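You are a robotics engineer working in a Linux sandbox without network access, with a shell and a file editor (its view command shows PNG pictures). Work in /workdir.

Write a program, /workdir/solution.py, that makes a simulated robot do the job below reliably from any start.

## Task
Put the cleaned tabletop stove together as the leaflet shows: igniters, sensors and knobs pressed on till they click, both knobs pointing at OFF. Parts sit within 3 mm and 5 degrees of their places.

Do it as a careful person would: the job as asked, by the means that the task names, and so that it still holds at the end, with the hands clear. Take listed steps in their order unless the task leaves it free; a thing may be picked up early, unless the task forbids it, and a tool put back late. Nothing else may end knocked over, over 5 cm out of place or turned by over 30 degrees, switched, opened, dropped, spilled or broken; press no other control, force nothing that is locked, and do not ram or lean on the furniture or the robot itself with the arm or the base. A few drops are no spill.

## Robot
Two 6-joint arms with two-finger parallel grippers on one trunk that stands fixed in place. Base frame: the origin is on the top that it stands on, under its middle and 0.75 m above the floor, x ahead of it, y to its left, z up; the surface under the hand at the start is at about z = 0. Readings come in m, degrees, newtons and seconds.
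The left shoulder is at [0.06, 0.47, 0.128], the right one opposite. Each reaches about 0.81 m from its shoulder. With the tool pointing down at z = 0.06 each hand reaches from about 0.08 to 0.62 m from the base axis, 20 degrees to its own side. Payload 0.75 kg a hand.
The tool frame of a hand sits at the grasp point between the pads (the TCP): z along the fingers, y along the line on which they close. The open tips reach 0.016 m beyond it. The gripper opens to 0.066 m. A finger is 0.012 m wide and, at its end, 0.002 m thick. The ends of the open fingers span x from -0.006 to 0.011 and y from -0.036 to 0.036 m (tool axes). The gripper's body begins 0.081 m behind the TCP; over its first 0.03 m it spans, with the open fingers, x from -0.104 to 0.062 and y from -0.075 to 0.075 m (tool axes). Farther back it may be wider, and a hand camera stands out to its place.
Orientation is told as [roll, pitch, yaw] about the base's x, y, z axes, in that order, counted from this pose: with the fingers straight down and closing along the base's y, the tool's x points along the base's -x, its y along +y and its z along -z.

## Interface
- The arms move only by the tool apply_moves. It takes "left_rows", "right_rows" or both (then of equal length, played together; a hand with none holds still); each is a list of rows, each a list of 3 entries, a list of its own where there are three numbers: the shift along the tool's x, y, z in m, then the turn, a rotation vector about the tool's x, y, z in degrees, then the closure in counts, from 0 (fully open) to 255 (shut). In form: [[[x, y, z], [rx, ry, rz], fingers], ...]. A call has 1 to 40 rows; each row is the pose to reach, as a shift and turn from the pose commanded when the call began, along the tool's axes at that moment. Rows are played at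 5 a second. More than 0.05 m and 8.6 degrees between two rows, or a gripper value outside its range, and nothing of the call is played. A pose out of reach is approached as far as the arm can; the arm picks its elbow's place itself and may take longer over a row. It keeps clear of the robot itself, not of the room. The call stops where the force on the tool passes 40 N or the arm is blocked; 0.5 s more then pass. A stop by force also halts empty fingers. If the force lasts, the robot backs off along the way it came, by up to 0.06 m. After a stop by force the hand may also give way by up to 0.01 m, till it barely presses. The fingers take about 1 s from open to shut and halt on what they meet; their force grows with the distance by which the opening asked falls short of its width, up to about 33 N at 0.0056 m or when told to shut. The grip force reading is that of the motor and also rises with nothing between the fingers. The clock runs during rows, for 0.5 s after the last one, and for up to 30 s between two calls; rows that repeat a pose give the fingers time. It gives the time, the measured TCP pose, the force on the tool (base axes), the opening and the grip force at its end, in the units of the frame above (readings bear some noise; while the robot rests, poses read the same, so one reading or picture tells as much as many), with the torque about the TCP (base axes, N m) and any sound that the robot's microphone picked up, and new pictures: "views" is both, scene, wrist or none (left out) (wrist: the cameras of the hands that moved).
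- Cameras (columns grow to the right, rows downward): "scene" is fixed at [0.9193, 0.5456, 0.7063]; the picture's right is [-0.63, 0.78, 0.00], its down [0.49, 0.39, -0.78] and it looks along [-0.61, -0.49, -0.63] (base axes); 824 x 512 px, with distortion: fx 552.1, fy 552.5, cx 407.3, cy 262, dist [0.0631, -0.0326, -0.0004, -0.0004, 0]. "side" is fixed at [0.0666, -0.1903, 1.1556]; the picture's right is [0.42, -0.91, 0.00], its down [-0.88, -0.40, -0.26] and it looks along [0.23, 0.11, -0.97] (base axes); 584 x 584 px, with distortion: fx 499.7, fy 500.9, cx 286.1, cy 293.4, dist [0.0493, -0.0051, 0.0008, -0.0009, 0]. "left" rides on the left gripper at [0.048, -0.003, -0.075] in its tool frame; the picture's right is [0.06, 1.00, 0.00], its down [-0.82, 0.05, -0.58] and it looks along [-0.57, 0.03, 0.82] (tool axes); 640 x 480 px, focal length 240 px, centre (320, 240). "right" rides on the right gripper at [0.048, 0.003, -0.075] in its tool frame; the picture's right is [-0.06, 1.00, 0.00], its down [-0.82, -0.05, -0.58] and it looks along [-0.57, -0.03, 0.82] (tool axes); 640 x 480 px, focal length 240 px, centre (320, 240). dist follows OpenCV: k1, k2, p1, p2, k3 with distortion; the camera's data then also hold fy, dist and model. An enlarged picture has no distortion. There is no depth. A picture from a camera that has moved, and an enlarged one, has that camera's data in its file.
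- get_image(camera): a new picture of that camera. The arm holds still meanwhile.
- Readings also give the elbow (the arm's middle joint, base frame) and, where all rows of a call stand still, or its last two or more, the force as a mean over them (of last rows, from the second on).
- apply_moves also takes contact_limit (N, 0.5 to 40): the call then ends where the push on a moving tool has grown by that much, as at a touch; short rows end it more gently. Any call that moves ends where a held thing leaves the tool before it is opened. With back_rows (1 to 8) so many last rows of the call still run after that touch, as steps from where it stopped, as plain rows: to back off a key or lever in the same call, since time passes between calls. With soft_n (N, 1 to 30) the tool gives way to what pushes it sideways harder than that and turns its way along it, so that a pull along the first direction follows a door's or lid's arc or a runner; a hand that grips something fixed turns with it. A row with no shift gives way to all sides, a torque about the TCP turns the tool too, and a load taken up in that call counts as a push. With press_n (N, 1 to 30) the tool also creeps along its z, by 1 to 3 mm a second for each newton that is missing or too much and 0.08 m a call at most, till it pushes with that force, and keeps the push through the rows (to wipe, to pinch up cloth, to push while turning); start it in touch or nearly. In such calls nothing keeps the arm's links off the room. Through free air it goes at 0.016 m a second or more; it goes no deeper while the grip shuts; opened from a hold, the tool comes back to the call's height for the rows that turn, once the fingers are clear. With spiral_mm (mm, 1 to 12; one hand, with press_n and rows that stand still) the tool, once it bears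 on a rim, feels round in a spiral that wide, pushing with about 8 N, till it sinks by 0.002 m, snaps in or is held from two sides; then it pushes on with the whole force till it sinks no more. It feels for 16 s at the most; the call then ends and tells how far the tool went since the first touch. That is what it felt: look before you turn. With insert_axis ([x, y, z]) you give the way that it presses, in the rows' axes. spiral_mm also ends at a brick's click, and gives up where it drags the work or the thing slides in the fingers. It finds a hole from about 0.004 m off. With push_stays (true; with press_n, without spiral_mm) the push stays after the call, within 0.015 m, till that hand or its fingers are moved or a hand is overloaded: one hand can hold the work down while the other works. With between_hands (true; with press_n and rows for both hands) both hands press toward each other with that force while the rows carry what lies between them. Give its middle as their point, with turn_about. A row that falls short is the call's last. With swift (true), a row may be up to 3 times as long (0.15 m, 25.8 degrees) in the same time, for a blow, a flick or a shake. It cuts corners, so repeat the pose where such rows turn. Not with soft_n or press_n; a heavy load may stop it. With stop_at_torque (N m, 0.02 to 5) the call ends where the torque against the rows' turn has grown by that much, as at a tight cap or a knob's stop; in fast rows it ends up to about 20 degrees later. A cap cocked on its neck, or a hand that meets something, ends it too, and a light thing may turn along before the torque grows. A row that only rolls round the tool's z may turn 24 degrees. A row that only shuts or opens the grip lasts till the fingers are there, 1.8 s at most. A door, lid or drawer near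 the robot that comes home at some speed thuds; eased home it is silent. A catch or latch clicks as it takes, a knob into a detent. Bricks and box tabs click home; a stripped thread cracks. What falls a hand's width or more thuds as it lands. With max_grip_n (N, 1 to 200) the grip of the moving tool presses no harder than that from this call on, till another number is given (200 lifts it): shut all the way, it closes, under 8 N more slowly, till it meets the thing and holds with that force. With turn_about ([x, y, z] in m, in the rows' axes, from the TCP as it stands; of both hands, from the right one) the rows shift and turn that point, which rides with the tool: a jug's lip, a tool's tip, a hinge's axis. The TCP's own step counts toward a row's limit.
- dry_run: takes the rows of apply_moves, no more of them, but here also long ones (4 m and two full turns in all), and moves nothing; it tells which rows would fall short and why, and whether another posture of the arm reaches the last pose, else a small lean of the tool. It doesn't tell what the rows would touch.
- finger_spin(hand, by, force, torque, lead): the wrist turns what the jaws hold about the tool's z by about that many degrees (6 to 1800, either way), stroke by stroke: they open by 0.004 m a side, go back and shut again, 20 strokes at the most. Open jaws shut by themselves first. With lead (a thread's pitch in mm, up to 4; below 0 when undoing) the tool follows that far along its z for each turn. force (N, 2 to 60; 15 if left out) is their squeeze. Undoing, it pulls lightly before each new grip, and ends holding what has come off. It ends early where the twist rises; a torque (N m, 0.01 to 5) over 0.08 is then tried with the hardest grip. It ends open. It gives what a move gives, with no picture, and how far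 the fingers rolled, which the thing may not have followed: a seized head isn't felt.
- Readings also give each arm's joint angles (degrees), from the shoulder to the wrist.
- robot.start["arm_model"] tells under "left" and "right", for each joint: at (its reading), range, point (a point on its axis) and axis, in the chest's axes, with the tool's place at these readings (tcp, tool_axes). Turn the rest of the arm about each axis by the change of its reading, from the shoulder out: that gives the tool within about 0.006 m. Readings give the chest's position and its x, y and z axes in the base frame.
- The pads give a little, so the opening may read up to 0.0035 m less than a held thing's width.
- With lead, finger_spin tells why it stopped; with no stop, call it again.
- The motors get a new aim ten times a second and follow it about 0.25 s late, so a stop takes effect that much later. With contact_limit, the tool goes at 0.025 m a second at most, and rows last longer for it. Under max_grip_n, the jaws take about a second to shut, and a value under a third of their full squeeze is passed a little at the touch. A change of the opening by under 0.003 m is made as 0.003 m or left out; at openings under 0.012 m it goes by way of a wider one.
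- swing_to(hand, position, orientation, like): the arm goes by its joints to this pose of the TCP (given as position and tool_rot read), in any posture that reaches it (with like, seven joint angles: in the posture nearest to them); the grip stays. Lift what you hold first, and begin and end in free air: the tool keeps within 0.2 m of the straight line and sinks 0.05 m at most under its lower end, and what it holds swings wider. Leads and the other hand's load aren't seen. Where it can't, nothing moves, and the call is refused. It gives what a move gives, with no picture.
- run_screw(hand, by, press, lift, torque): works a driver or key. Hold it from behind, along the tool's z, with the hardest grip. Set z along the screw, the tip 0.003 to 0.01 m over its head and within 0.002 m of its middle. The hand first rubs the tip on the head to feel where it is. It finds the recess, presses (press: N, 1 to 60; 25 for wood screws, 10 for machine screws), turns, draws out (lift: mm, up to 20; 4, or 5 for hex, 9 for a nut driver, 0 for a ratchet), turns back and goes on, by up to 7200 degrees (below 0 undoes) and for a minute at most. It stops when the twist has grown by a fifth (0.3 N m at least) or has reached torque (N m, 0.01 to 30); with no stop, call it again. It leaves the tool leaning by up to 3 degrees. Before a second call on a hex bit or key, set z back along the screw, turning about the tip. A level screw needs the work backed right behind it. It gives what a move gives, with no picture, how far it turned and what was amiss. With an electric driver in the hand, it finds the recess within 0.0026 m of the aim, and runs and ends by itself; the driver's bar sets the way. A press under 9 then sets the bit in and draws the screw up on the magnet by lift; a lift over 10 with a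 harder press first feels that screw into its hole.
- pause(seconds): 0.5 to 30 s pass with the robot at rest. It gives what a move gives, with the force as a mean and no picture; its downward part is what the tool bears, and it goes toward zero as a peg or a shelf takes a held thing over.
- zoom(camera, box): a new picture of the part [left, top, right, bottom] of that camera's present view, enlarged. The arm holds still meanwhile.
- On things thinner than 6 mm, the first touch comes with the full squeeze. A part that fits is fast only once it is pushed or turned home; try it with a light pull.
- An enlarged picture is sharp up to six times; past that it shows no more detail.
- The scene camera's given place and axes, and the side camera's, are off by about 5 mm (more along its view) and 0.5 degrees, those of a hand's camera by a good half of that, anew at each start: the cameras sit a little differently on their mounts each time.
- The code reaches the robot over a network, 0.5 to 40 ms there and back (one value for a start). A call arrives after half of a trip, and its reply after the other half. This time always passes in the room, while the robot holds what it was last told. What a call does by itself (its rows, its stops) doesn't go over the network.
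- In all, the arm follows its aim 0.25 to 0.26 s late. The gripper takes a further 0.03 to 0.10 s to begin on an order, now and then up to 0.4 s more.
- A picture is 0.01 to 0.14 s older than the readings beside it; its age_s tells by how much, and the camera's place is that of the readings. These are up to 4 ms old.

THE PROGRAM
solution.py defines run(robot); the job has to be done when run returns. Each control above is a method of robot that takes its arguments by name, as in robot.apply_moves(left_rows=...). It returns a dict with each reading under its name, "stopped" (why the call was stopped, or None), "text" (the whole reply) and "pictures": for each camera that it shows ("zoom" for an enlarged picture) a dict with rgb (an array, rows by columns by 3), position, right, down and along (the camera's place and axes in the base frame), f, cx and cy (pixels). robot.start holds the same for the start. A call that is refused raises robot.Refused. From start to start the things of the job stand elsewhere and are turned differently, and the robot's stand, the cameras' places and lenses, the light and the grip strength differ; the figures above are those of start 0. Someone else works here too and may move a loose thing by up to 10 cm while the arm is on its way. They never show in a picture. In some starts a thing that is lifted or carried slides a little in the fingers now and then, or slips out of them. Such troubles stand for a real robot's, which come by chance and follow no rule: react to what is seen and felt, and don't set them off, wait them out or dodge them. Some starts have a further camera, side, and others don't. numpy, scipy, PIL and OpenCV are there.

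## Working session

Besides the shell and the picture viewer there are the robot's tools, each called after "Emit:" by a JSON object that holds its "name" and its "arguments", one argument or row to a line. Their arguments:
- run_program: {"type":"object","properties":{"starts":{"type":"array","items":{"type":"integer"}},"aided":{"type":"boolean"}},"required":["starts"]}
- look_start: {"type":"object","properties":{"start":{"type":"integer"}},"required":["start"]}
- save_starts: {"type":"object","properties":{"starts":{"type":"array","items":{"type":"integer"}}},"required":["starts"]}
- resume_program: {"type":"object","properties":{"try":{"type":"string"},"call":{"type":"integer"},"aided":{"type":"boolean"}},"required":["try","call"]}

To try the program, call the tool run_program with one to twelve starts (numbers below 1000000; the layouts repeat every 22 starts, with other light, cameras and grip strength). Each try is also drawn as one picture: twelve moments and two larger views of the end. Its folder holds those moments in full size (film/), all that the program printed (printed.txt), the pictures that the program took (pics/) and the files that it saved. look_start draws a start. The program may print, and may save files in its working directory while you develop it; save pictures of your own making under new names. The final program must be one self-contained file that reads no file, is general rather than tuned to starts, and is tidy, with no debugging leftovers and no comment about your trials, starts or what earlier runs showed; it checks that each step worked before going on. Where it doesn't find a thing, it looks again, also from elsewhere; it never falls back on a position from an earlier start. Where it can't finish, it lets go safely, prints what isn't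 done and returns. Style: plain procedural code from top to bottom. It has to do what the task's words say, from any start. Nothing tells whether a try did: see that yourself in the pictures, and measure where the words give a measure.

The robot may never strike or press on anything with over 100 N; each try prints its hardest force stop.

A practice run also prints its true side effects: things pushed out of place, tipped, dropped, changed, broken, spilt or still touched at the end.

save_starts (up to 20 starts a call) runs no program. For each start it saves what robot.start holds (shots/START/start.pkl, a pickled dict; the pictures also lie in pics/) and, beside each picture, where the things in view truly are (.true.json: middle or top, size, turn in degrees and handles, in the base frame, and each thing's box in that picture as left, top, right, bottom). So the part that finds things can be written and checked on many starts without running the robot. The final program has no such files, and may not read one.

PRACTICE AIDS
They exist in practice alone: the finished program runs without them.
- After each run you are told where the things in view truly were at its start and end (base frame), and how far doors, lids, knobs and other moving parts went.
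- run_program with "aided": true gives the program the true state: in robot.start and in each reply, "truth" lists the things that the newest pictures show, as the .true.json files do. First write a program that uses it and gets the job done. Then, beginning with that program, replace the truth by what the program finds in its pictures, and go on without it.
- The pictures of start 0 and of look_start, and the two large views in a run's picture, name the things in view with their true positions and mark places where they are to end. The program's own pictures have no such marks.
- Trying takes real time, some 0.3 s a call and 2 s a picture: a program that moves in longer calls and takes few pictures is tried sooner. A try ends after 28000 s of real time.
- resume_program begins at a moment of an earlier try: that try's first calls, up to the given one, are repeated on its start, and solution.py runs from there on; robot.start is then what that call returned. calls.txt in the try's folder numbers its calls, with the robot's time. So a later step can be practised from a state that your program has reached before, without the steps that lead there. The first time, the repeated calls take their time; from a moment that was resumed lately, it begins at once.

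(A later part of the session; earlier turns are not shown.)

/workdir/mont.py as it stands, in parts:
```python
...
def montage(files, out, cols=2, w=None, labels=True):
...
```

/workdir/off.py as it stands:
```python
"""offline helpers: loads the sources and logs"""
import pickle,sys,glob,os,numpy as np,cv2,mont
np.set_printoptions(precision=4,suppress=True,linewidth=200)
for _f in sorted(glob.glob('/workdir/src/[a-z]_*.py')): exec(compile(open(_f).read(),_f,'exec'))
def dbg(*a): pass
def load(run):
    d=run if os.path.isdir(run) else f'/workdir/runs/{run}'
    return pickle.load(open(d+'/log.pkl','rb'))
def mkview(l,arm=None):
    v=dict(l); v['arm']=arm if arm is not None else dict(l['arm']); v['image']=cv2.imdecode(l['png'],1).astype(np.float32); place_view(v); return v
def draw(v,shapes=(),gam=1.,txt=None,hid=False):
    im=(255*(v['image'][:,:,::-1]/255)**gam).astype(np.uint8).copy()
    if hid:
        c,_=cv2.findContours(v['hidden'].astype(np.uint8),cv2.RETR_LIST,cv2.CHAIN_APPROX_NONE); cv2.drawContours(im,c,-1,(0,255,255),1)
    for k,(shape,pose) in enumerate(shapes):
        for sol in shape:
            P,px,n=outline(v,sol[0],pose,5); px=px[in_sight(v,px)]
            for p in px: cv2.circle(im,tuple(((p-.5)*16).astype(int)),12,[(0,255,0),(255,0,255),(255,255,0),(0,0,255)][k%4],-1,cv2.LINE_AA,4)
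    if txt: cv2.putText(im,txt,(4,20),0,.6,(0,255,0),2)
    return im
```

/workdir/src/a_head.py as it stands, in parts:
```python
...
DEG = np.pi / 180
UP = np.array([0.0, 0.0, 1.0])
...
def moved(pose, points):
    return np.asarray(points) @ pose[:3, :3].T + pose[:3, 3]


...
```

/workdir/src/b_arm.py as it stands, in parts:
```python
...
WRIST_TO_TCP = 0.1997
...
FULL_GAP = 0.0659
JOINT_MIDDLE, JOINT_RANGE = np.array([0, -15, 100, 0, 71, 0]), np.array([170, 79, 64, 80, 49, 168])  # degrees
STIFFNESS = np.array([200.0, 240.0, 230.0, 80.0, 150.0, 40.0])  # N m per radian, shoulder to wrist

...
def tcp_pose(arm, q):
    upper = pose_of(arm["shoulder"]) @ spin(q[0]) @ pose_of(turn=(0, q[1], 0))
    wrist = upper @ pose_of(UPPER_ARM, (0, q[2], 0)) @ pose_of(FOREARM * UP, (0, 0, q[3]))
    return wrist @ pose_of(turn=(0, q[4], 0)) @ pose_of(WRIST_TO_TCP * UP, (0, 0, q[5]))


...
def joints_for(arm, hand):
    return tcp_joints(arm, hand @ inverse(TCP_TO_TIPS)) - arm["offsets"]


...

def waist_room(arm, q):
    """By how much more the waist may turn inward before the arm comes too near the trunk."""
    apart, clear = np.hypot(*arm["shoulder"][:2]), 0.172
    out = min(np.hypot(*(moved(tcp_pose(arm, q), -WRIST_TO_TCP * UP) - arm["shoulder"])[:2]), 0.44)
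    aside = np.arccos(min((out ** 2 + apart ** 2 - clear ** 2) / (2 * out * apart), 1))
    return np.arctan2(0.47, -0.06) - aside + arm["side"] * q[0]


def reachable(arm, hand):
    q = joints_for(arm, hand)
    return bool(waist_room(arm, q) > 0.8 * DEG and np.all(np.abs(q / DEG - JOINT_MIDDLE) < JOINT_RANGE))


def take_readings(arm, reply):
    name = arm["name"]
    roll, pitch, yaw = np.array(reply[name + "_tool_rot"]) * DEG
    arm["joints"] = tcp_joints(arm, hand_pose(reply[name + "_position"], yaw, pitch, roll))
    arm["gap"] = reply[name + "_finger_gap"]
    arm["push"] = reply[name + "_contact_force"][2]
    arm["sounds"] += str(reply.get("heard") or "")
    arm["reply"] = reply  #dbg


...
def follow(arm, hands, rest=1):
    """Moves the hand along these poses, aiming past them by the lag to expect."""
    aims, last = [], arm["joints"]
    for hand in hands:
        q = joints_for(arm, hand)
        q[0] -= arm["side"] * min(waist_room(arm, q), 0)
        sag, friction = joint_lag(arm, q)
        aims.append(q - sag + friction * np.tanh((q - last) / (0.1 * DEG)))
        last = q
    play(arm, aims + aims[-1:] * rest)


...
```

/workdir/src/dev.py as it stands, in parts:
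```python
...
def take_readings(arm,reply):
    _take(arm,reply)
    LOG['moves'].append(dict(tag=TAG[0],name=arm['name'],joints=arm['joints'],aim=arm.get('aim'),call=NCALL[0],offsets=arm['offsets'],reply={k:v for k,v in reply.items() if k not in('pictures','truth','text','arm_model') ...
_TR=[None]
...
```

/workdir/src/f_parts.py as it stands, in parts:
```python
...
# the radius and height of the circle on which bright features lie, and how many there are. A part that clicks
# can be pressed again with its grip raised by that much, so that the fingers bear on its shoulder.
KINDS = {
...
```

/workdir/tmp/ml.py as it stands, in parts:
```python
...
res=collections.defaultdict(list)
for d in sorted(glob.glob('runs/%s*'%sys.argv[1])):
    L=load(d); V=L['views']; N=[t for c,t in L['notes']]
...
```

Emit:
{"name": "run_program", "arguments": {
  "starts": [24,31,38,39,22,23,25,26],
  "aided": true
}}

```text
start 24: the program crashed; ended at 358 s after 177 calls; force stops 0; side effects: none; picture: runs/021_start24/film.png
truly, at the start (base frame, m): drip ring middle [0.531, 0.245, 0.008], turned -90.0 degrees; large burner base middle [0.218, 0.376, 0.014], turned -113.0 degrees; large flame ring middle [0.344, 0.271, 0.008], turned -109.0 degrees; large burner cap middle [0.347, 0.501, 0.007], turned -97.0 degrees; pan support middle [0.201, 0.236, 0.034], turned -89.0 degrees; knob bezel middle [0.142, 0.023, 0.004], turned -89.0 degrees; drip ring middle [0.508, -0.352, 0.008], turned -86.0 degrees; small burner base middle [0.241, -0.505, 0.014], turned -103.0 degrees; small flame ring middle [0.37, -0.488, 0.008], turned -118.0 degrees; small burner cap middle [0.48, -0.462, 0.007], turned -87.0 degrees; pan support middle [0.29, -0.36, 0.034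], turned -93.0 degrees; knob bezel middle [0.167, -0.239, 0.004], turned -59.0 degrees; igniter middle [0.239, -0.027, 0.017], turned -164.0 degrees; flame sensor middle [0.195, 0.011, 0.017], turned -166.0 degrees; stove knob middle [0.213, 0.069, 0.013], turned -117.0 degrees; igniter middle [0.255, -0.121, 0.017], turned 171.0 degrees
truly, at the end (base frame, m): drip ring middle [0.531, 0.245, 0.008], turned -90.0 degrees; large burner base middle [0.218, 0.376, 0.014], turned -113.0 degrees; large flame ring middle [0.344, 0.271, 0.008], turned -109.0 degrees; large burner cap middle [0.347, 0.501, 0.007], turned -97.0 degrees; pan support middle [0.201, 0.236, 0.034], turned -89.0 degrees; knob bezel middle [0.142, 0.023, 0.004], turned -89.0 degrees; drip ring middle [0.508, -0.352, 0.008], turned -86.0 degrees; small burner base middle [0.241, -0.505, 0.014], turned -103.0 degrees; small flame ring middle [0.37, -0.488, 0.008], turned -118.0 degrees; small burner cap middle [0.48, -0.462, 0.007], turned -87.0 degrees; pan support middle [0.29, -0.36, 0.034], turned -93.0 degrees; knob bezel middle [0.167, -0.239, 0.004], turned -59.0 degrees; igniter middle [0.402, 0.065, 0.08], turned 179.0 degrees; flame sensor middle [0.402, 0.009, 0.08], turned 160.0 degrees; stove knob middle [0.213, 0.069, 0.013], turned -117.0 degrees; igniter middle [0.252, -0.105, 0.006], turned 179.0 degrees
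Traceback (most recent call last):
  File "solution.py", line 1192, in run
    try: _run(_Spy(robot))
         ~~~~^^^^^^^^^^^^^
  File "solution.py", line 1152, in run
    else: thing.update(fitted=True,pose=pose_of((at[0],at[1],.06*(abs(at[1]-world['stove'][1,3])<.19))))
                                                 ~~^^^
TypeError: 'NoneType' object is not subscriptable

start 31: the program crashed; ended at 412 s after 242 calls; force stops 0; side effects: none; picture: runs/021_start31/film.png
truly, at the start (base frame, m): drip ring middle [0.501, 0.139, 0.008], turned -95.0 degrees; large burner base middle [0.118, 0.136, 0.014], turned -91.0 degrees; large flame ring middle [0.338, 0.264, 0.008], turned -82.0 degrees; large burner cap middle [0.342, 0.363, 0.007], turned -109.0 degrees; pan support middle [0.295, 0.133, 0.034], turned -90.0 degrees; knob bezel middle [0.173, -0.005, 0.004], turned -81.0 degrees; drip ring middle [0.456, -0.434, 0.008], turned -86.0 degrees; small burner base middle [0.179, -0.584, 0.014], turned -116.0 degrees; small flame ring middle [0.339, -0.589, 0.008], turned -87.0 degrees; small burner cap middle [0.559, -0.568, 0.007], turned -123.0 degrees; pan support middle [0.28, -0.456, 0.034], turned -88.0 degrees; knob bezel middle [0.223, -0.342, 0.004], turned -90.0 degrees; igniter middle [0.196, -0.176, 0.017], turned -179.0 degrees; flame sensor middle [0.191, -0.135, 0.017], turned -169.0 degrees; stove knob middle [0.185, -0.081, 0.013], turned -121.0 degrees; igniter middle [0.228, -0.167, 0.017], turned 173.0 degrees
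truly, at the end (base frame, m): drip ring middle [0.428, -0.064, 0.066], turned -80.0 degrees; large burner base middle [0.428, -0.063, 0.077], turned -20.0 degrees; large flame ring middle [0.338, 0.264, 0.008], turned -82.0 degrees; large burner cap middle [0.342, 0.363, 0.007], turned -109.0 degrees; pan support middle [0.295, 0.133, 0.034], turned -90.0 degrees; knob bezel middle [0.173, -0.005, 0.004], turned -81.0 degrees; drip ring middle [0.428, -0.246, 0.066], turned -43.0 degrees; small burner base middle [0.25, -0.6, 0.014], turned -115.0 degrees; small flame ring middle [0.339, -0.589, 0.008], turned -87.0 degrees; small burner cap middle [0.559, -0.568, 0.007], turned -123.0 degrees; pan support middle [0.28, -0.456, 0.034], turned -88.0 degrees; knob bezel middle [0.223, -0.342, 0.004], turned -90.0 degrees; igniter middle [0.354, -0.197, 0.075], turned -121.0 degrees; flame sensor middle [0.361, -0.091, 0.075], turned -157.0 degrees; stove knob middle [0.185, -0.081, 0.013], turned -121.0 degrees; igniter middle [0.324, -0.064, 0.071], turned -98.0 degrees
Traceback (most recent call last):
  File "solution.py", line 1192, in run
    try: _run(_Spy(robot))
         ~~~~^^^^^^^^^^^^^
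  File "solution.py", line 1152, in run
    else: thing.update(fitted=True,pose=pose_of((at[0],at[1],.06*(abs(at[1]-world['stove'][1,3])<.19))))
                                                 ~~^^^
TypeError: 'NoneType' object is not subscriptable

start 38: the program crashed; ended at 579 s after 347 calls; force stops 0; side effects: none; picture: runs/021_start38/film.png
truly, at the start (base frame, m): drip ring middle [0.417, 0.188, 0.008], turned -87.0 degrees; large burner base middle [0.186, 0.317, 0.014], turned -91.0 degrees; large flame ring middle [0.293, 0.315, 0.008], turned -102.0 degrees; large burner cap middle [0.235, 0.41, 0.007], turned -75.0 degrees; pan support middle [0.213, 0.193, 0.034], turned -90.0 degrees; knob bezel middle [0.083, 0.042, 0.004], turned -98.0 degrees; drip ring middle [0.415, -0.393, 0.008], turned -90.0 degrees; small burner base middle [0.216, -0.516, 0.014], turned -116.0 degrees; small flame ring middle [0.298, -0.52, 0.008], turned -120.0 degrees; small burner cap middle [0.377, -0.509, 0.007], turned -87.0 degrees; pan support middle [0.245, -0.393, 0.034], turned -90.0 degrees; knob bezel middle [0.125, -0.277, 0.004], turned -80.0 degrees; igniter middle [0.184, -0.007, 0.017], turned -149.0 degrees; flame sensor middle [0.178, -0.045, 0.017], turned -178.0 degrees; stove knob middle [0.125, -0.028, 0.013], turned -117.0 degrees; igniter middle [0.153, -0.095, 0.017], turned 152.0 degrees
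truly, at the end (base frame, m): drip ring middle [0.378, -0.014, 0.066], turned -76.0 degrees; large burner base middle [0.378, -0.013, 0.077], turned -137.0 degrees; large flame ring middle [0.343, 0.209, 0.008], turned -124.0 degrees; large burner cap middle [0.235, 0.41, 0.007], turned -75.0 degrees; pan support middle [0.213, 0.193, 0.034], turned -90.0 degrees; knob bezel middle [0.083, 0.042, 0.004], turned -98.0 degrees; drip ring middle [0.378, -0.196, 0.066], turned -73.0 degrees; small burner base middle [0.397, -0.496, 0.022], turned 164.0 degrees; small flame ring middle [0.377, -0.199, 0.087], turned -30.0 degrees; small burner cap middle [0.377, -0.51, 0.007], turned -88.0 degrees; pan support middle [0.245, -0.393, 0.034], turned -90.0 degrees; knob bezel middle [0.125, -0.277, 0.004], turned -80.0 degrees; igniter middle [0.352, 0.015, 0.08], turned -45.0 degrees; flame sensor middle [0.352, -0.041, 0.08], turned 95.0 degrees; stove knob middle [0.125, -0.028, 0.013], turned -117.0 degrees; igniter middle [0.352, -0.169, 0.08], turned 165.0 degrees
flame sensor: the arm fell short
flame sensor: the arm fell short
flame sensor: the arm fell short
flame sensor: the arm fell short
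flame sensor: the arm fell short
flame sensor: the arm fell short
Traceback (most recent call last):
  File "solution.py", line 1192, in run
    try: _run(_Spy(robot))
         ~~~~^^^^^^^^^^^^^
  File "solution.py", line 1152, in run
    else: thing.update(fitted=True,pose=pose_of((at[0],at[1],.06*(abs(at[1]-world['stove'][1,3])<.19))))
                                                 ~~^^^
TypeError: 'NoneType' object is not subscriptable

start 39: the program crashed; ended at 1509 s after 754 calls; force stops 0; side effects: none; picture: runs/021_start39/film.png
truly, at the start (base frame, m): drip ring middle [0.409, 0.251, 0.008], turned -88.0 degrees; large burner base middle [0.105, 0.248, 0.014], turned -125.0 degrees; large flame ring middle [0.277, 0.37, 0.008], turned -94.0 degrees; large burner cap middle [0.242, 0.475, 0.007], turned -94.0 degrees; pan support middle [0.245, 0.233, 0.034], turned -90.0 degrees; knob bezel middle [0.121, 0.145, 0.004], turned -94.0 degrees; drip ring middle [0.46, -0.345, 0.008], turned -90.0 degrees; small burner base middle [0.265, -0.505, 0.014], turned -101.0 degrees; small flame ring middle [0.368, -0.469, 0.008], turned -97.0 degrees; small burner cap middle [0.482, -0.462, 0.007], turned -105.0 degrees; pan support middle [0.225, -0.356, 0.034], turned -83.0 degrees; knob bezel middle [0.074, -0.142, 0.004], turned -119.0 degrees; igniter middle [0.189, -0.002, 0.017], turned -163.0 degrees; flame sensor middle [0.126, -0.004, 0.017], turned -147.0 degrees; stove knob middle [0.188, 0.055, 0.013], turned -115.0 degrees; igniter middle [0.187, -0.045, 0.017], turned 174.0 degrees
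truly, at the end (base frame, m): drip ring middle [0.377, 0.037, 0.066], turned -166.0 degrees; large burner base middle [0.097, 0.24, 0.014], turned -130.0 degrees; large flame ring middle [0.379, 0.036, 0.077], turned 164.0 degrees; large burner cap middle [0.383, 0.036, 0.088], turned -139.0 degrees; pan support middle [0.245, 0.233, 0.034], turned -90.0 degrees; knob bezel middle [0.121, 0.145, 0.004], turned -94.0 degrees; drip ring middle [0.379, -0.148, 0.072], turned -33.0 degrees; small burner base middle [0.378, -0.147, 0.077], turned -72.0 degrees; small flame ring middle [0.378, -0.148, 0.093], turned -36.0 degrees; small burner cap middle [0.482, -0.462, 0.007], turned -105.0 degrees; pan support middle [0.225, -0.356, 0.034], turned -83.0 degrees; knob bezel middle [0.074, -0.142, 0.004], turned -119.0 degrees; igniter middle [0.198, 0.03, 0.01], turned -162.0 degrees; flame sensor middle [0.354, 0.032, 0.069], turned 174.0 degrees; stove knob middle [0.189, 0.057, 0.013], turned -107.0 degrees; igniter middle [0.336, -0.108, 0.064], turned -91.0 degrees
flame sensor: the arm fell short
flame sensor: the arm fell short
flame sensor: the arm fell short
flame sensor: the arm fell short
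flame sensor: the arm fell short
flame sensor: the arm fell short
large burner base: the arm fell short
large burner base: the arm fell short
large burner base: the arm fell short
large burner base: the arm fell short
large burner base: the arm fell short
large burner base: it would not go in
large flame ring: it does not sit right
large flame ring: the arm fell short
large flame ring: the arm fell short
large flame ring: the arm fell short
large flame ring: the arm fell short
large flame ring: the arm fell short
Traceback (most recent call last):
  File "solution.py", line 1192, in run
    try: _run(_Spy(robot))
         ~~~~^^^^^^^^^^^^^
  File "solution.py", line 1152, in run
    else: thing.update(fitted=True,pose=pose_of((at[0],at[1],.06*(abs(at[1]-world['stove'][1,3])<.19))))
                                                 ~~^^^
TypeError: 'NoneType' object is not subscriptable

start 22: the program crashed; ended at 334 s after 189 calls; force stops 0; side effects: none; picture: runs/021_start22/film.png
truly, at the start (base frame, m): drip ring middle [0.502, 0.245, 0.008], turned -85.0 degrees; large burner base middle [0.244, 0.388, 0.014], turned -118.0 degrees; large flame ring middle [0.341, 0.398, 0.008], turned -87.0 degrees; large burner cap middle [0.323, 0.48, 0.007], turned -78.0 degrees; pan support middle [0.268, 0.241, 0.034], turned -89.0 degrees; knob bezel middle [0.122, 0.071, 0.004], turned -58.0 degrees; drip ring middle [0.527, -0.347, 0.008], turned -93.0 degrees; small burner base middle [0.277, -0.49, 0.014], turned -106.0 degrees; small flame ring middle [0.357, -0.485, 0.008], turned -74.0 degrees; small burner cap middle [0.443, -0.473, 0.007], turned -85.0 degrees; pan support middle [0.205, -0.351, 0.034], turned -95.0 degrees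; knob bezel middle [0.325, -0.337, 0.004], turned -101.0 degrees; igniter middle [0.183, -0.075, 0.017], turned -176.0 degrees; flame sensor middle [0.186, 0.012, 0.017], turned -143.0 degrees; stove knob middle [0.213, 0.071, 0.013], turned -121.0 degrees; igniter middle [0.246, -0.048, 0.017], turned -175.0 degrees
truly, at the end (base frame, m): drip ring middle [0.43, 0.035, 0.071], turned -87.0 degrees; large burner base middle [0.244, 0.388, 0.014], turned -118.0 degrees; large flame ring middle [0.341, 0.398, 0.008], turned -87.0 degrees; large burner cap middle [0.323, 0.48, 0.007], turned -78.0 degrees; pan support middle [0.268, 0.241, 0.034], turned -89.0 degrees; knob bezel middle [0.122, 0.071, 0.004], turned -58.0 degrees; drip ring middle [0.527, -0.347, 0.008], turned -93.0 degrees; small burner base middle [0.277, -0.49, 0.014], turned -106.0 degrees; small flame ring middle [0.357, -0.485, 0.008], turned -74.0 degrees; small burner cap middle [0.443, -0.473, 0.007], turned -85.0 degrees; pan support middle [0.205, -0.351, 0.034], turned -95.0 degrees; knob bezel middle [0.325, -0.337, 0.004], turned -101.0 degrees; igniter middle [0.402, -0.119, 0.08], turned 65.0 degrees; flame sensor middle [0.377, -0.022, 0.064], turned -79.0 degrees; stove knob middle [0.213, 0.071, 0.013], turned -121.0 degrees; igniter middle [0.402, 0.065, 0.08], turned 137.0 degrees
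Traceback (most recent call last):
  File "solution.py", line 1192, in run
    try: _run(_Spy(robot))
         ~~~~^^^^^^^^^^^^^
  File "solution.py", line 1152, in run
    else: thing.update(fitted=True,pose=pose_of((at[0],at[1],.06*(abs(at[1]-world['stove'][1,3])<.19))))
                                                 ~~^^^
TypeError: 'NoneType' object is not subscriptable

start 23: the program crashed; ended at 469 s after 275 calls; force stops 0; side effects: none; picture: runs/021_start23/film.png
truly, at the start (base frame, m): drip ring middle [0.515, 0.246, 0.008], turned -101.0 degrees; large burner base middle [0.241, 0.37, 0.014], turned -92.0 degrees; large flame ring middle [0.337, 0.4, 0.008], turned -72.0 degrees; large burner cap middle [0.209, 0.449, 0.007], turned -77.0 degrees; pan support middle [0.27, 0.238, 0.034], turned -94.0 degrees; knob bezel middle [0.226, 0.131, 0.004], turned -89.0 degrees; drip ring middle [0.558, -0.351, 0.008], turned -93.0 degrees; small burner base middle [0.331, -0.475, 0.014], turned -60.0 degrees; small flame ring middle [0.412, -0.354, 0.008], turned -108.0 degrees; small burner cap middle [0.458, -0.509, 0.007], turned -92.0 degrees; pan support middle [0.295, -0.343, 0.034], turned -90.0 degrees; knob bezel middle [0.227, -0.186, 0.004], turned -70.0 degrees; igniter middle [0.231, -0.113, 0.017], turned -144.0 degrees; flame sensor middle [0.218, 0.013, 0.017], turned -150.0 degrees; stove knob middle [0.186, 0.072, 0.013], turned -102.0 degrees; igniter middle [0.234, -0.045, 0.017], turned 144.0 degrees
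truly, at the end (base frame, m): drip ring middle [0.427, 0.037, 0.066], turned -112.0 degrees; large burner base middle [0.428, 0.193, 0.014], turned -96.0 degrees; large flame ring middle [0.273, 0.437, 0.008], turned -77.0 degrees; large burner cap middle [0.209, 0.449, 0.007], turned -77.0 degrees; pan support middle [0.269, 0.238, 0.034], turned -94.0 degrees; knob bezel middle [0.226, 0.131, 0.004], turned -89.0 degrees; drip ring middle [0.44, -0.279, 0.042], turned -49.0 degrees; small burner base middle [0.428, -0.147, 0.077], turned -60.0 degrees; small flame ring middle [0.412, -0.355, 0.008], turned -109.0 degrees; small burner cap middle [0.458, -0.509, 0.007], turned -92.0 degrees; pan support middle [0.295, -0.343, 0.034], turned -90.0 degrees; knob bezel middle [0.227, -0.186, 0.004], turned -70.0 degrees; igniter middle [0.402, -0.119, 0.08], turned -113.0 degrees; flame sensor middle [0.402, 0.009, 0.08], turned -165.0 degrees; stove knob middle [0.186, 0.072, 0.013], turned -102.0 degrees; igniter middle [0.402, 0.065, 0.08], turned 160.0 degrees
Traceback (most recent call last):
  File "solution.py", line 1192, in run
    try: _run(_Spy(robot))
         ~~~~^^^^^^^^^^^^^
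  File "solution.py", line 1152, in run
    else: thing.update(fitted=True,pose=pose_of((at[0],at[1],.06*(abs(at[1]-world['stove'][1,3])<.19))))
                                                 ~~^^^
TypeError: 'NoneType' object is not subscriptable

start 25: the program crashed; ended at 596 s after 359 calls; force stops 0; side effects: none; picture: runs/021_start25/film.png
truly, at the start (base frame, m): drip ring middle [0.461, 0.146, 0.008], turned -84.0 degrees; large burner base middle [0.142, 0.203, 0.014], turned -73.0 degrees; large flame ring middle [0.332, 0.263, 0.008], turned -89.0 degrees; large burner cap middle [0.277, 0.36, 0.007], turned -121.0 degrees; pan support middle [0.295, 0.133, 0.034], turned -90.0 degrees; knob bezel middle [0.202, 0.025, 0.004], turned -76.0 degrees; drip ring middle [0.535, -0.472, 0.008], turned -85.0 degrees; small burner base middle [0.195, -0.58, 0.014], turned -121.0 degrees; small flame ring middle [0.347, -0.602, 0.008], turned -96.0 degrees; small burner cap middle [0.425, -0.578, 0.007], turned -93.0 degrees; pan support middle [0.27, -0.458, 0.034], turned -88.0 degrees; knob bezel middle [0.126, -0.208, 0.004], turned -69.0 degrees; igniter middle [0.247, -0.123, 0.017], turned 154.0 degrees; flame sensor middle [0.188, -0.084, 0.017], turned 179.0 degrees; stove knob middle [0.238, -0.046, 0.013], turned -125.0 degrees; igniter middle [0.249, -0.188, 0.017], turned 169.0 degrees
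truly, at the end (base frame, m): drip ring middle [0.461, 0.11, 0.008], turned -69.0 degrees; large burner base middle [0.142, 0.203, 0.014], turned -73.0 degrees; large flame ring middle [0.426, 0.014, 0.066], turned -55.0 degrees; large burner cap middle [0.427, -0.064, 0.086], turned 133.0 degrees; pan support middle [0.295, 0.133, 0.034], turned -90.0 degrees; knob bezel middle [0.202, 0.025, 0.004], turned -76.0 degrees; drip ring middle [0.429, -0.246, 0.066], turned -68.0 degrees; small burner base middle [0.428, -0.247, 0.077], turned -92.0 degrees; small flame ring middle [0.429, -0.247, 0.093], turned -67.0 degrees; small burner cap middle [0.425, -0.578, 0.007], turned -93.0 degrees; pan support middle [0.27, -0.458, 0.034], turned -88.0 degrees; knob bezel middle [0.126, -0.208, 0.004], turned -69.0 degrees; igniter middle [0.402, -0.035, 0.08], turned -86.0 degrees; flame sensor middle [0.402, -0.091, 0.08], turned 132.0 degrees; stove knob middle [0.238, -0.046, 0.013], turned -125.0 degrees; igniter middle [0.402, -0.219, 0.082], turned 117.0 degrees
large burner base: the arm fell short
large burner base: the arm fell short
large burner base: the arm fell short
large burner base: the arm fell short
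large burner base: the arm fell short
large burner base: the arm fell short
Traceback (most recent call last):
  File "solution.py", line 1192, in run
    try: _run(_Spy(robot))
         ~~~~^^^^^^^^^^^^^
  File "solution.py", line 1152, in run
    else: thing.update(fitted=True,pose=pose_of((at[0],at[1],.06*(abs(at[1]-world['stove'][1,3])<.19))))
                                                 ~~^^^
TypeError: 'NoneType' object is not subscriptable

start 26: the program ran to its end; ended at 1793 s after 910 calls; force stops 0; side effects: none; picture: runs/021_start26/film.png
truly, at the start (base frame, m): drip ring middle [0.465, 0.233, 0.008], turned -90.0 degrees; large burner base middle [0.17, 0.273, 0.014], turned -74.0 degrees; large flame ring middle [0.327, 0.391, 0.008], turned -84.0 degrees; large burner cap middle [0.271, 0.476, 0.007], turned -72.0 degrees; pan support middle [0.307, 0.241, 0.034], turned -91.0 degrees; knob bezel middle [0.146, 0.042, 0.004], turned -69.0 degrees; drip ring middle [0.508, -0.367, 0.008], turned -102.0 degrees; small burner base middle [0.163, -0.352, 0.014], turned -115.0 degrees; small flame ring middle [0.335, -0.487, 0.008], turned -97.0 degrees; small burner cap middle [0.488, -0.492, 0.007], turned -89.0 degrees; pan support middle [0.285, -0.347, 0.034], turned -86.0 degrees; knob bezel middle [0.21, -0.224, 0.004], turned -99.0 degrees; igniter middle [0.232, -0.023, 0.017], turned 169.0 degrees; flame sensor middle [0.184, -0.027, 0.017], turned -179.0 degrees; stove knob middle [0.223, 0.06, 0.013], turned -159.0 degrees; igniter middle [0.257, -0.126, 0.017], turned -165.0 degrees
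truly, at the end (base frame, m): drip ring middle [0.428, 0.038, 0.066], turned -73.0 degrees; large burner base middle [0.383, 0.064, 0.076], turned -82.0 degrees; large flame ring middle [0.434, 0.142, 0.028], turned -180.0 degrees; large burner cap middle [0.454, 0.06, 0.073], turned -126.0 degrees; pan support middle [0.419, 0.052, 0.102], turned -169.0 degrees; knob bezel middle [0.311, 0.037, 0.062], turned -26.0 degrees; drip ring middle [0.427, -0.148, 0.066], turned -55.0 degrees; small burner base middle [0.428, -0.147, 0.077], turned -146.0 degrees; small flame ring middle [0.428, -0.147, 0.093], turned -98.0 degrees; small burner cap middle [0.427, -0.148, 0.102], turned -57.0 degrees; pan support middle [0.427, -0.148, 0.092], turned -1.0 degrees; knob bezel middle [0.309, -0.147, 0.062], turned -129.0 degrees; igniter middle [0.433, 0.092, 0.067], turned 90.0 degrees; flame sensor middle [0.288, 0.002, 0.075], turned 172.0 degrees; stove knob middle [0.249, 0.071, 0.017], turned -101.0 degrees; igniter middle [0.402, -0.119, 0.08], turned -31.0 degrees
large burner cap: it does not sit right
large burner cap: the arm fell short
large burner cap: the arm fell short
large burner cap: the arm fell short
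large burner cap: the arm fell short
large burner cap: the arm fell short
bezel: the arm fell short
bezel: the arm fell short
```

```bash
cd /workdir && for d in runs/021*; do echo "== $d"; grep -h -E 'DROP|LANDED' $d/dbg.txt | cut -c1-210 | sed 's/LANDED [a-z ]* \([0-9]\)/   -> \1/' ; done | grep -v '^--' | head -120; grep -h 'reach' runs/021*/dbg.txt | cut -d' ' -f2- | cut -c1-260 | sed 's/[0-9.]\+/N/g' | sort | uniq -c | sort -rn | head
```

```text
== runs/021_start22
67 DROP flame sensor 13 17 [0.408 0.005 0.108] from [0.189 0.011 0.001]
78    -> 30 False [('flame sensor', [0.376, -0.02, 0.064], 91, -82.0)]
89 DROP flame sensor 14 18 [ 0.403 -0.178  0.1  ] from [ 0.18  -0.04   0.002]
100    -> 36 False [('flame sensor', [0.376, -0.02, 0.064], 91, -82.0)]
== runs/021_start23
207 DROP drip ring 13 23 [ 0.467 -0.191  0.201] from [ 0.555 -0.354 -0.002]
218    -> 49 False [('drip ring', [0.427, 0.037, 0.066], 0, -112.0), ('large flame ring', [0.337, 0.4, 0.008], 0, -72.0), ('drip ring', [0.44, -0.279, 0.042], 33, -49.0), ('small flame ring', [0.412,
231 DROP large burner base 14 26 [0.382 0.176 0.124] from [ 0.245  0.37  -0.   ]
241    -> 55 False [('large burner base', [0.428, 0.193, 0.014], 180, -96.0), ('small burner base', [0.331, -0.475, 0.014], 0, -60.0)]
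== runs/021_start24
91 DROP flame sensor 9 18 [ 0.346 -0.142  0.108] from [ 0.204 -0.124  0.002]
102    -> 33 False [('flame sensor', [0.402, 0.009, 0.08], 0, 160.0)]
== runs/021_start25
90 DROP flame sensor 6 19 [ 0.247 -0.213  0.105] from [ 0.186 -0.21   0.   ]
101    -> 33 True [('flame sensor', [0.402, -0.091, 0.08], 0, 132.0)]
177 DROP igniter 12 16 [ 0.395 -0.223  0.102] from [ 0.241 -0.19   0.003]
188    -> 48 False [('igniter', [0.402, -0.035, 0.08], 0, -86.0), ('igniter', [0.402, -0.219, 0.082], 0, 117.0)]
200 DROP drip ring 12 18 [ 0.418 -0.07   0.121] from [ 0.46   0.14  -0.001]
211    -> 54 False [('drip ring', [0.455, 0.088, 0.036], 27, -70.0), ('large flame ring', [0.332, 0.263, 0.008], 0, -89.0), ('drip ring', [0.535, -0.472, 0.008], 0, -85.0), ('small flame ring', [0.34
289 DROP large flame ring 19 27 [ 0.425 -0.031  0.121] from [ 0.333  0.259 -0.   ]
299    -> 68 False [('drip ring', [0.461, 0.11, 0.008], 0, -69.0), ('large flame ring', [0.426, 0.014, 0.066], 0, -55.0), ('drip ring', [0.429, -0.246, 0.066], 0, -68.0), ('small flame ring', 
== runs/021_start26
63 DROP flame sensor 9 17 [0.341 0.01  0.104] from [ 0.181 -0.026 -0.   ]
74    -> 28 False [('flame sensor', [0.288, 0.002, 0.075], 0, 172.0)]
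114 DROP igniter 14 17 [0.402 0.068 0.104] from [ 0.229 -0.02   0.001]
125    -> 38 False [('igniter', [0.433, 0.077, 0.069], 90, -68.0), ('igniter', [0.257, -0.126, 0.017], 0, -165.0)]
166 DROP drip ring 7 21 [0.456 0.179 0.127] from [ 0.462  0.236 -0.002]
177    -> 48 True [('drip ring', [0.466, 0.222, 0.008], 0, -87.0), ('large flame ring', [0.327, 0.391, 0.008], 0, -84.0), ('drip ring', [0.508, -0.367, 0.008], 0, -102.0), ('small flame ring', [0.335
244 DROP large burner base 16 21 [0.424 0.041 0.125] from [ 0.167  0.275 -0.   ]
254    -> 62 False [('large burner base', [0.393, 0.04, 0.079], 48, -53.0), ('small burner base', [0.163, -0.352, 0.014], 0, -115.0)]
266 DROP small burner base 21 22 [ 0.427 -0.143  0.115] from [ 0.162 -0.352 -0.001]
276    -> 68 False [('large burner base', [0.393, 0.04, 0.079], 48, -53.0), ('small burner base', [0.425, -0.146, 0.087], 16, -146.0)]
287 DROP large flame ring 17 24 [0.425 0.07  0.119] from [ 0.324  0.394 -0.001]
297    -> 74 False [('drip ring', [0.427, 0.037, 0.066], 0, -73.0), ('large flame ring', [0.434, 0.142, 0.028], 90, -180.0), ('drip ring', [0.427, -0.147, 0.066], 0, -55.0), ('small flame ring
334 DROP large burner cap 17 28 [0.442 0.196 0.127] from [ 0.268  0.479 -0.001]
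344    -> 84 True [('large burner cap', [0.435, 0.243, 0.007], 0, -101.0), ('small burner cap', [0.488, -0.492, 0.007], 0, -89.0)]
758 DROP pan support 20 25 [0.425 0.041 0.138] from [ 0.303  0.244 -0.002]
769    -> 209 False [('pan support', [0.418, 0.057, 0.102], 9, -172.0), ('pan support', [0.285, -0.347, 0.034], 0, -86.0)]
875 DROP knob 16 21 [0.307 0.039 0.123] from [ 0.22   0.063 -0.   ]
886    -> 229 False [('knob bezel', [0.311, 0.037, 0.062], 0, -26.0), ('knob bezel', [0.309, -0.147, 0.062], 0, -129.0), ('stove knob', [0.249, 0.071, 0.017], 90, -101.0)]
899 DROP knob 10 13 [ 0.306 -0.145  0.108] from [ 0.207 -0.129 -0.001]
910    -> 235 False [('knob bezel', [0.311, 0.037, 0.062], 0, -26.0), ('knob bezel', [0.309, -0.147, 0.062], 0, -129.0), ('stove knob', [0.249, 0.071, 0.017], 90, -101.0)]
== runs/021_start31
65 DROP flame sensor 12 17 [ 0.408 -0.091  0.11 ] from [ 0.196 -0.131  0.001]
76    -> 29 False [('flame sensor', [0.361, -0.091, 0.075], 0, -157.0)]
87 DROP flame sensor 7 18 [ 0.298 -0.225  0.106] from [ 0.213 -0.215  0.001]
98    -> 35 False [('flame sensor', [0.361, -0.091, 0.075], 0, -157.0)]
109 DROP igniter 17 26 [ 0.372 -0.049  0.106] from [ 0.232 -0.164  0.003]
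120    -> 41 False [('igniter', [0.196, -0.176, 0.017], 0, -179.0), ('igniter', [0.324, -0.064, 0.071], 60, -98.0)]
131 DROP igniter 20 28 [ 0.384 -0.208  0.105] from [ 0.2   -0.173  0.003]
142    -> 47 False [('igniter', [0.353, -0.197, 0.075], 0, -121.0), ('igniter', [0.324, -0.064, 0.071], 59, -98.0)]
154 DROP drip ring 3 21 [0.506 0.142 0.105] from [ 0.505  0.14  -0.002]
165    -> 53 True [('drip ring', [0.502, 0.142, 0.008], 0, -94.0), ('large flame ring', [0.338, 0.264, 0.008], 0, -82.0), ('drip ring', [0.456, -0.434, 0.008], 0, -86.0), ('small flame ring', [0.339,
203 DROP drip ring 13 17 [ 0.431 -0.247  0.123] from [ 0.457 -0.434  0.   ]
214    -> 63 False [('drip ring', [0.428, -0.064, 0.066], 0, -80.0), ('large flame ring', [0.338, 0.264, 0.008], 0, -82.0), ('drip ring', [0.428, -0.246, 0.066], 0, -43.0), ('small flame ring', [0.33
226 DROP large burner base 21 23 [ 0.433 -0.062  0.116] from [0.123 0.138 0.001]
236    -> 69 False [('large burner base', [0.428, -0.063, 0.077], 0, -20.0), ('small burner base', [0.179, -0.584, 0.014], 0, -116.0)]
== runs/021_start38
233 DROP drip ring 16 19 [ 0.379 -0.198  0.122] from [ 0.415 -0.394 -0.001]
244    -> 53 False [('drip ring', [0.378, -0.014, 0.066], 0, -76.0), ('large flame ring', [0.293, 0.315, 0.008], 0, -102.0), ('drip ring', [0.378, -0.196, 0.066], 0, -73.0), ('small flame ring', [0.2
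285 DROP small burner base 15 28 [ 0.366 -0.371  0.122] from [ 0.214 -0.515 -0.   ]
295    -> 63 False [('large burner base', [0.378, -0.013, 0.077], 0, -137.0), ('small burner base', [0.397, -0.496, 0.022], 152, 164.0)]
307 DROP large flame ring 11 24 [0.362 0.158 0.122] from [ 0.296  0.315 -0.   ]
317    -> 69 False [('drip ring', [0.378, -0.014, 0.066], 0, -76.0), ('large flame ring', [0.343, 0.209, 0.008], 0, -124.0), ('drip ring', [0.378, -0.196, 0.066], 0, -73.0), ('small flame ring
== runs/021_start39
67 DROP flame sensor 17 20 [0.353 0.009 0.102] from [ 0.125 -0.002  0.001]
78    -> 29 False [('flame sensor', [0.354, 0.032, 0.069], 90, 174.0)]
101 DROP igniter 6 19 [0.238 0.013 0.106] from [ 0.187 -0.001  0.002]
112    -> 35 False [('igniter', [0.198, 0.03, 0.01], 74, -162.0), ('igniter', [0.187, -0.045, 0.017], 0, 174.0)]
124 DROP igniter 23 33 [ 0.324 -0.104  0.106] from [ 0.185 -0.042  0.002]
135    -> 41 False [('igniter', [0.198, 0.03, 0.01], 74, -162.0), ('igniter', [0.336, -0.108, 0.064], 90, -91.0)]
362 DROP large flame ring 12 25 [0.366 0.195 0.12 ] from [ 0.279  0.37  -0.   ]
372    -> 71 True [('drip ring', [0.377, 0.037, 0.066], 0, -166.0), ('large flame ring', [0.355, 0.234, 0.008], 0, -135.0), ('drip ring', [0.379, -0.148, 0.072], 6, -33.0), ('small flame ring'
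     26    reply: None None ["left hand out of reach, approached as far as the arm can: row N (row N: the arm would meet the robot's body; short by N m and N degrees)"]
     14    reply: None None ["right hand out of reach, approached as far as the arm can: row N (row N: the arm would meet the robot's body; short by N m and N degrees)"]
```

```bash
cd /workdir && cat > tmp/fs.py <<'E'
import sys; sys.path.insert(0,'/workdir')
from off import *
for d in sorted(glob.glob('runs/%s*'%sys.argv[1])):
    L=load(d); last=None
    for c,t in L['notes']:
        if t.startswith('=='): plan=t
        if 'out of reach' in t:
            m=next(m for m in L['moves'] if m['call']==c); a=dict(L['views'][0]['arm'],side=1 if m['name']=='left' else -1); a['shoulder']=np.array([.06,.47*a['side'],.128])
            q=m['joints']; w=moved(tcp_pose(a,q),-WRIST_TO_TCP*UP)
            if plan!=last: print(d[-7:],c,plan,'\n      q',(q/DEG).round(1),'wrist',w.round(3),'tcp',tcp_pose(a,q)[:3,3].round(3),'room %.1f'%(waist_room(a,q)/DEG),t[t.index('row'):][:8],t[t.index('short by'):][:32])
            last=plan
E
python3 tmp/fs.py 021
```

```text
start25 242 == flame sensor right 0.0 pitch 0 [ 0.197 -0.209  0.   ] 
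      q [-76.1 -23.8 137.7  26.9  52.7 -67.5] wrist [0.11  0.268 0.305] tcp [0.192 0.234 0.127] room 21.1 row 28 ( short by 0.005 m and 1.0 degrees
start25 243 == large burner base left 6.3 pitch -36 [0.142 0.203 0.001] 
      q [-76.5 -23.9 137.8  27.3  52.7 -68.2] wrist [0.108 0.268 0.305] tcp [0.192 0.234 0.127] room 20.8 row 3 (r short by 0.01 m and 1.0 degrees)
start26 444 == large burner cap left 0.7 pitch -16 [ 0.432  0.246 -0.001] 
      q [-76.7  -2.5  94.3  -2.1  75.1  15.6] wrist [0.14  0.133 0.42 ] tcp [0.143 0.088 0.226] room 4.2 row 26 ( short by 0.02 m and 3.0 degrees)
start26 809 == bezel left 0.7 pitch -16 [ 0.143  0.044 -0.001] 
      q [-76.6  15.1 110.5  -8.1  37.9  22.2] wrist [0.148 0.101 0.227] tcp [0.144 0.041 0.037] room 1.1 row 1 (r short by 0.03 m and 2.0 degrees)
start38 93 == drip ring left 1.9 pitch -23 [ 0.506  0.142 -0.002] 
      q [ 76.7   4.5 102.6  -5.9  72.4 -15. ] wrist [ 0.145 -0.11   0.335] tcp [ 0.165 -0.113  0.136] room 1.8 row 10 ( short by 0.026 m and 4.0 degrees
start38 94 == flame sensor right 0.0 pitch 0 [ 0.14  -0.133  0.   ] 
      q [ 76.7   3.6 102.7  -6.1  72.1 -15. ] wrist [ 0.144 -0.114  0.34 ] tcp [ 0.166 -0.112  0.141] room 2.1 row 3 (r short by 0.019 m and 2.0 degrees
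start39 82 == flame sensor right 0.0 pitch 0 [ 0.14  -0.133  0.   ] 
      q [ 76.6   5.6 106.9   1.9  58.3 -29.5] wrist [ 0.145 -0.114  0.306] tcp [ 0.147 -0.082  0.109] room 2.2 row 26 ( short by 0.005 m and 1.0 degrees
start39 83 == flame sensor right 0.2 pitch -8 [ 0.144 -0.088  0.   ] 
      q [ 76.6   5.7 105.9   1.9  58.2 -29.6] wrist [ 0.145 -0.112  0.31 ] tcp [ 0.148 -0.077  0.114] room 2.0 row 3 (r short by 0.006 m and 1.0 degrees
start39 197 == large burner base left 0.2 pitch -8 [0.106 0.25  0.   ] 
      q [-76.8 -25.7 139.1  -1.3  59.4  -0.9] wrist [0.105 0.276 0.305] tcp [0.108 0.251 0.107] room 20.5 row 1 (r short by 0.005 m and 1.0 degrees
start39 462 == large flame ring left 0.2 pitch -8 [0.356 0.234 0.001] 
      q [-76.7  -2.3  94.9  -1.3  76.4  12.7] wrist [0.14  0.132 0.417] tcp [0.144 0.094 0.221] room 4.1 row 26 ( short by 0.015 m and 2.0 degrees
```

```bash
cd /workdir && python3 - <<'E'
import pickle
st=pickle.load(open('shots/0/start.pkl','rb')); m=st['arm_model']['left']
print([j['range'] for j in m['joints']] if 'joints' in m else m)
p='src/b_arm.py'; s=open(p).read()
old=s[s.index('def waist_room'):s.index('def take_readings')]
new='''def reachable(arm, hand):
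    q = joints_for(arm, hand) / DEG * [-arm["side"], 1, 1, 1, 1, 1]
    return bool(np.all(q > JOINTS_LOW) and np.all(q < JOINTS_HIGH))


'''
s=s.replace(old,new)
s=s.replace('''JOINT_MIDDLE, JOINT_RANGE = np.array([0, -15, 100, 0, 71, 0]), np.array([170, 79, 64, 80, 49, 168])  # degrees
''','''# The joints' working ranges in degrees; the waist counts inward, where the trunk is in its way.
JOINTS_LOW, JOINTS_HIGH = np.array([-90, -95, 36, -80, 22, -168]), np.array([75.3, 64, 165, 80, 120, 168])
''')
s=s.replace('''        q[0] -= arm["side"] * min(waist_room(arm, q), 0)
''','''        q[0] = -arm["side"] * min(-arm["side"] * q[0], (JOINTS_HIGH[0] + 0.7) * DEG)
''')
open(p,'w').write(s)
E
python3 tmp/pl.py 2>&1 | sed 's/np.float[0-9]*//g' | grep -B1 '^  '; python3 - <<'E'
from off import *
# largest inward waist reading ever reached
mx=0
for d in glob.glob('runs/0[12]*'):
    try: L=load(d)
    except: continue
    for m in L['moves']:
        w=-m['joints'][0]/DEG*(1 if m['name']=='left' else -1)
        if w>77.2: print(d,m['call'],m['joints']/DEG); break
E
```

```text
{'at': [52.89, 21.65, 0.0, 58.4, -0.01, 100.84, 52.52], 'range': [[-175.0, 175.0], [-104.0, 70.0], [0.0, 0.0], [2.0, 178.0], [-175.0, 175.0], [-105.0, 126.0], [-175.0, 175.0]], 'point': [[0.06, 0.47, -0.048], [0.06, 0.47, 0.0], [0.06, 0.47, 0.0], [0.1602, 0.3376, 0.2569], [0.279, 0.1805, 0.2915], [0.3384, 0.1019, 0.3087], [0.3375, 0.1032, 0.204]], 'axis': [[0.0, 0.0, -1.0], [0.7975, 0.6033, 0.0], [0.0, 0.0, 0.0], [0.7975, 0.6033, 0.0], [-0.5942, 0.7855, -0.1728], [0.7975, 0.6033, 0.0002], [0.0092, -0.0125, 0.9999]], 'slides': [False, False, False, False, False, False, False], 'tcp': [0.3367, 0.1044, 0.109], 'tool_axes': [[-0.9999, 0.0056, 0.0085], [0.0057, 0.9999, 0.0124], [-0.0084, 0.0125, -0.9999]]}
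16 16
    bezel ((0.083), (0.042)) [((3.7), 'r', 23), ((3.8), 'l', 23), ((7.4), 'l', -36)]
    knob ((0.125), (-0.028)) [((4.6), 'l', -23), ((6.2), 'l', -30), ((1000.1), 'l', 0)]
17 16
    bezel ((0.074), (-0.142)) [((1.0), 'r', -16), ((2.1), 'r', -23), ((3.6), 'r', -30)]
    flame sensor ((0.126), (-0.004)) [((1.6), 'r', -16), ((2.4), 'r', -23), ((3.1), 'l', -30)]Traceback (most recent call last):
  File "<stdin>", line 8, in <module>
KeyError: 'joints'
```

```bash
cd /workdir && cat > tmp/mv.py <<'E'
import sys; sys.path.insert(0,'/workdir')
from off import *
ims=[];C={}
for a in sys.argv[3:]:
    r,s,i=a.split('/'); L=C.setdefault((r,s),None) or load('%s_start%s'%(r,s)); C[r,s]=L; l=L['views'][int(i)]; ims.append(draw(mkview(l),[],.8,a+' '+l['tag']))
mont.montage(ims,'tmp/a.png',int(sys.argv[1]),int(sys.argv[2]))
E
python3 tmp/mv.py 4 480 021/22/30 021/23/49 021/23/55 021/25/54 021/26/38 021/26/62 021/26/68 021/26/74 021/26/209 021/26/229 021/31/41 021/38/63 021/39/29 021/39/35 021/39/41 021/25/68
```

```text
(no output)
```

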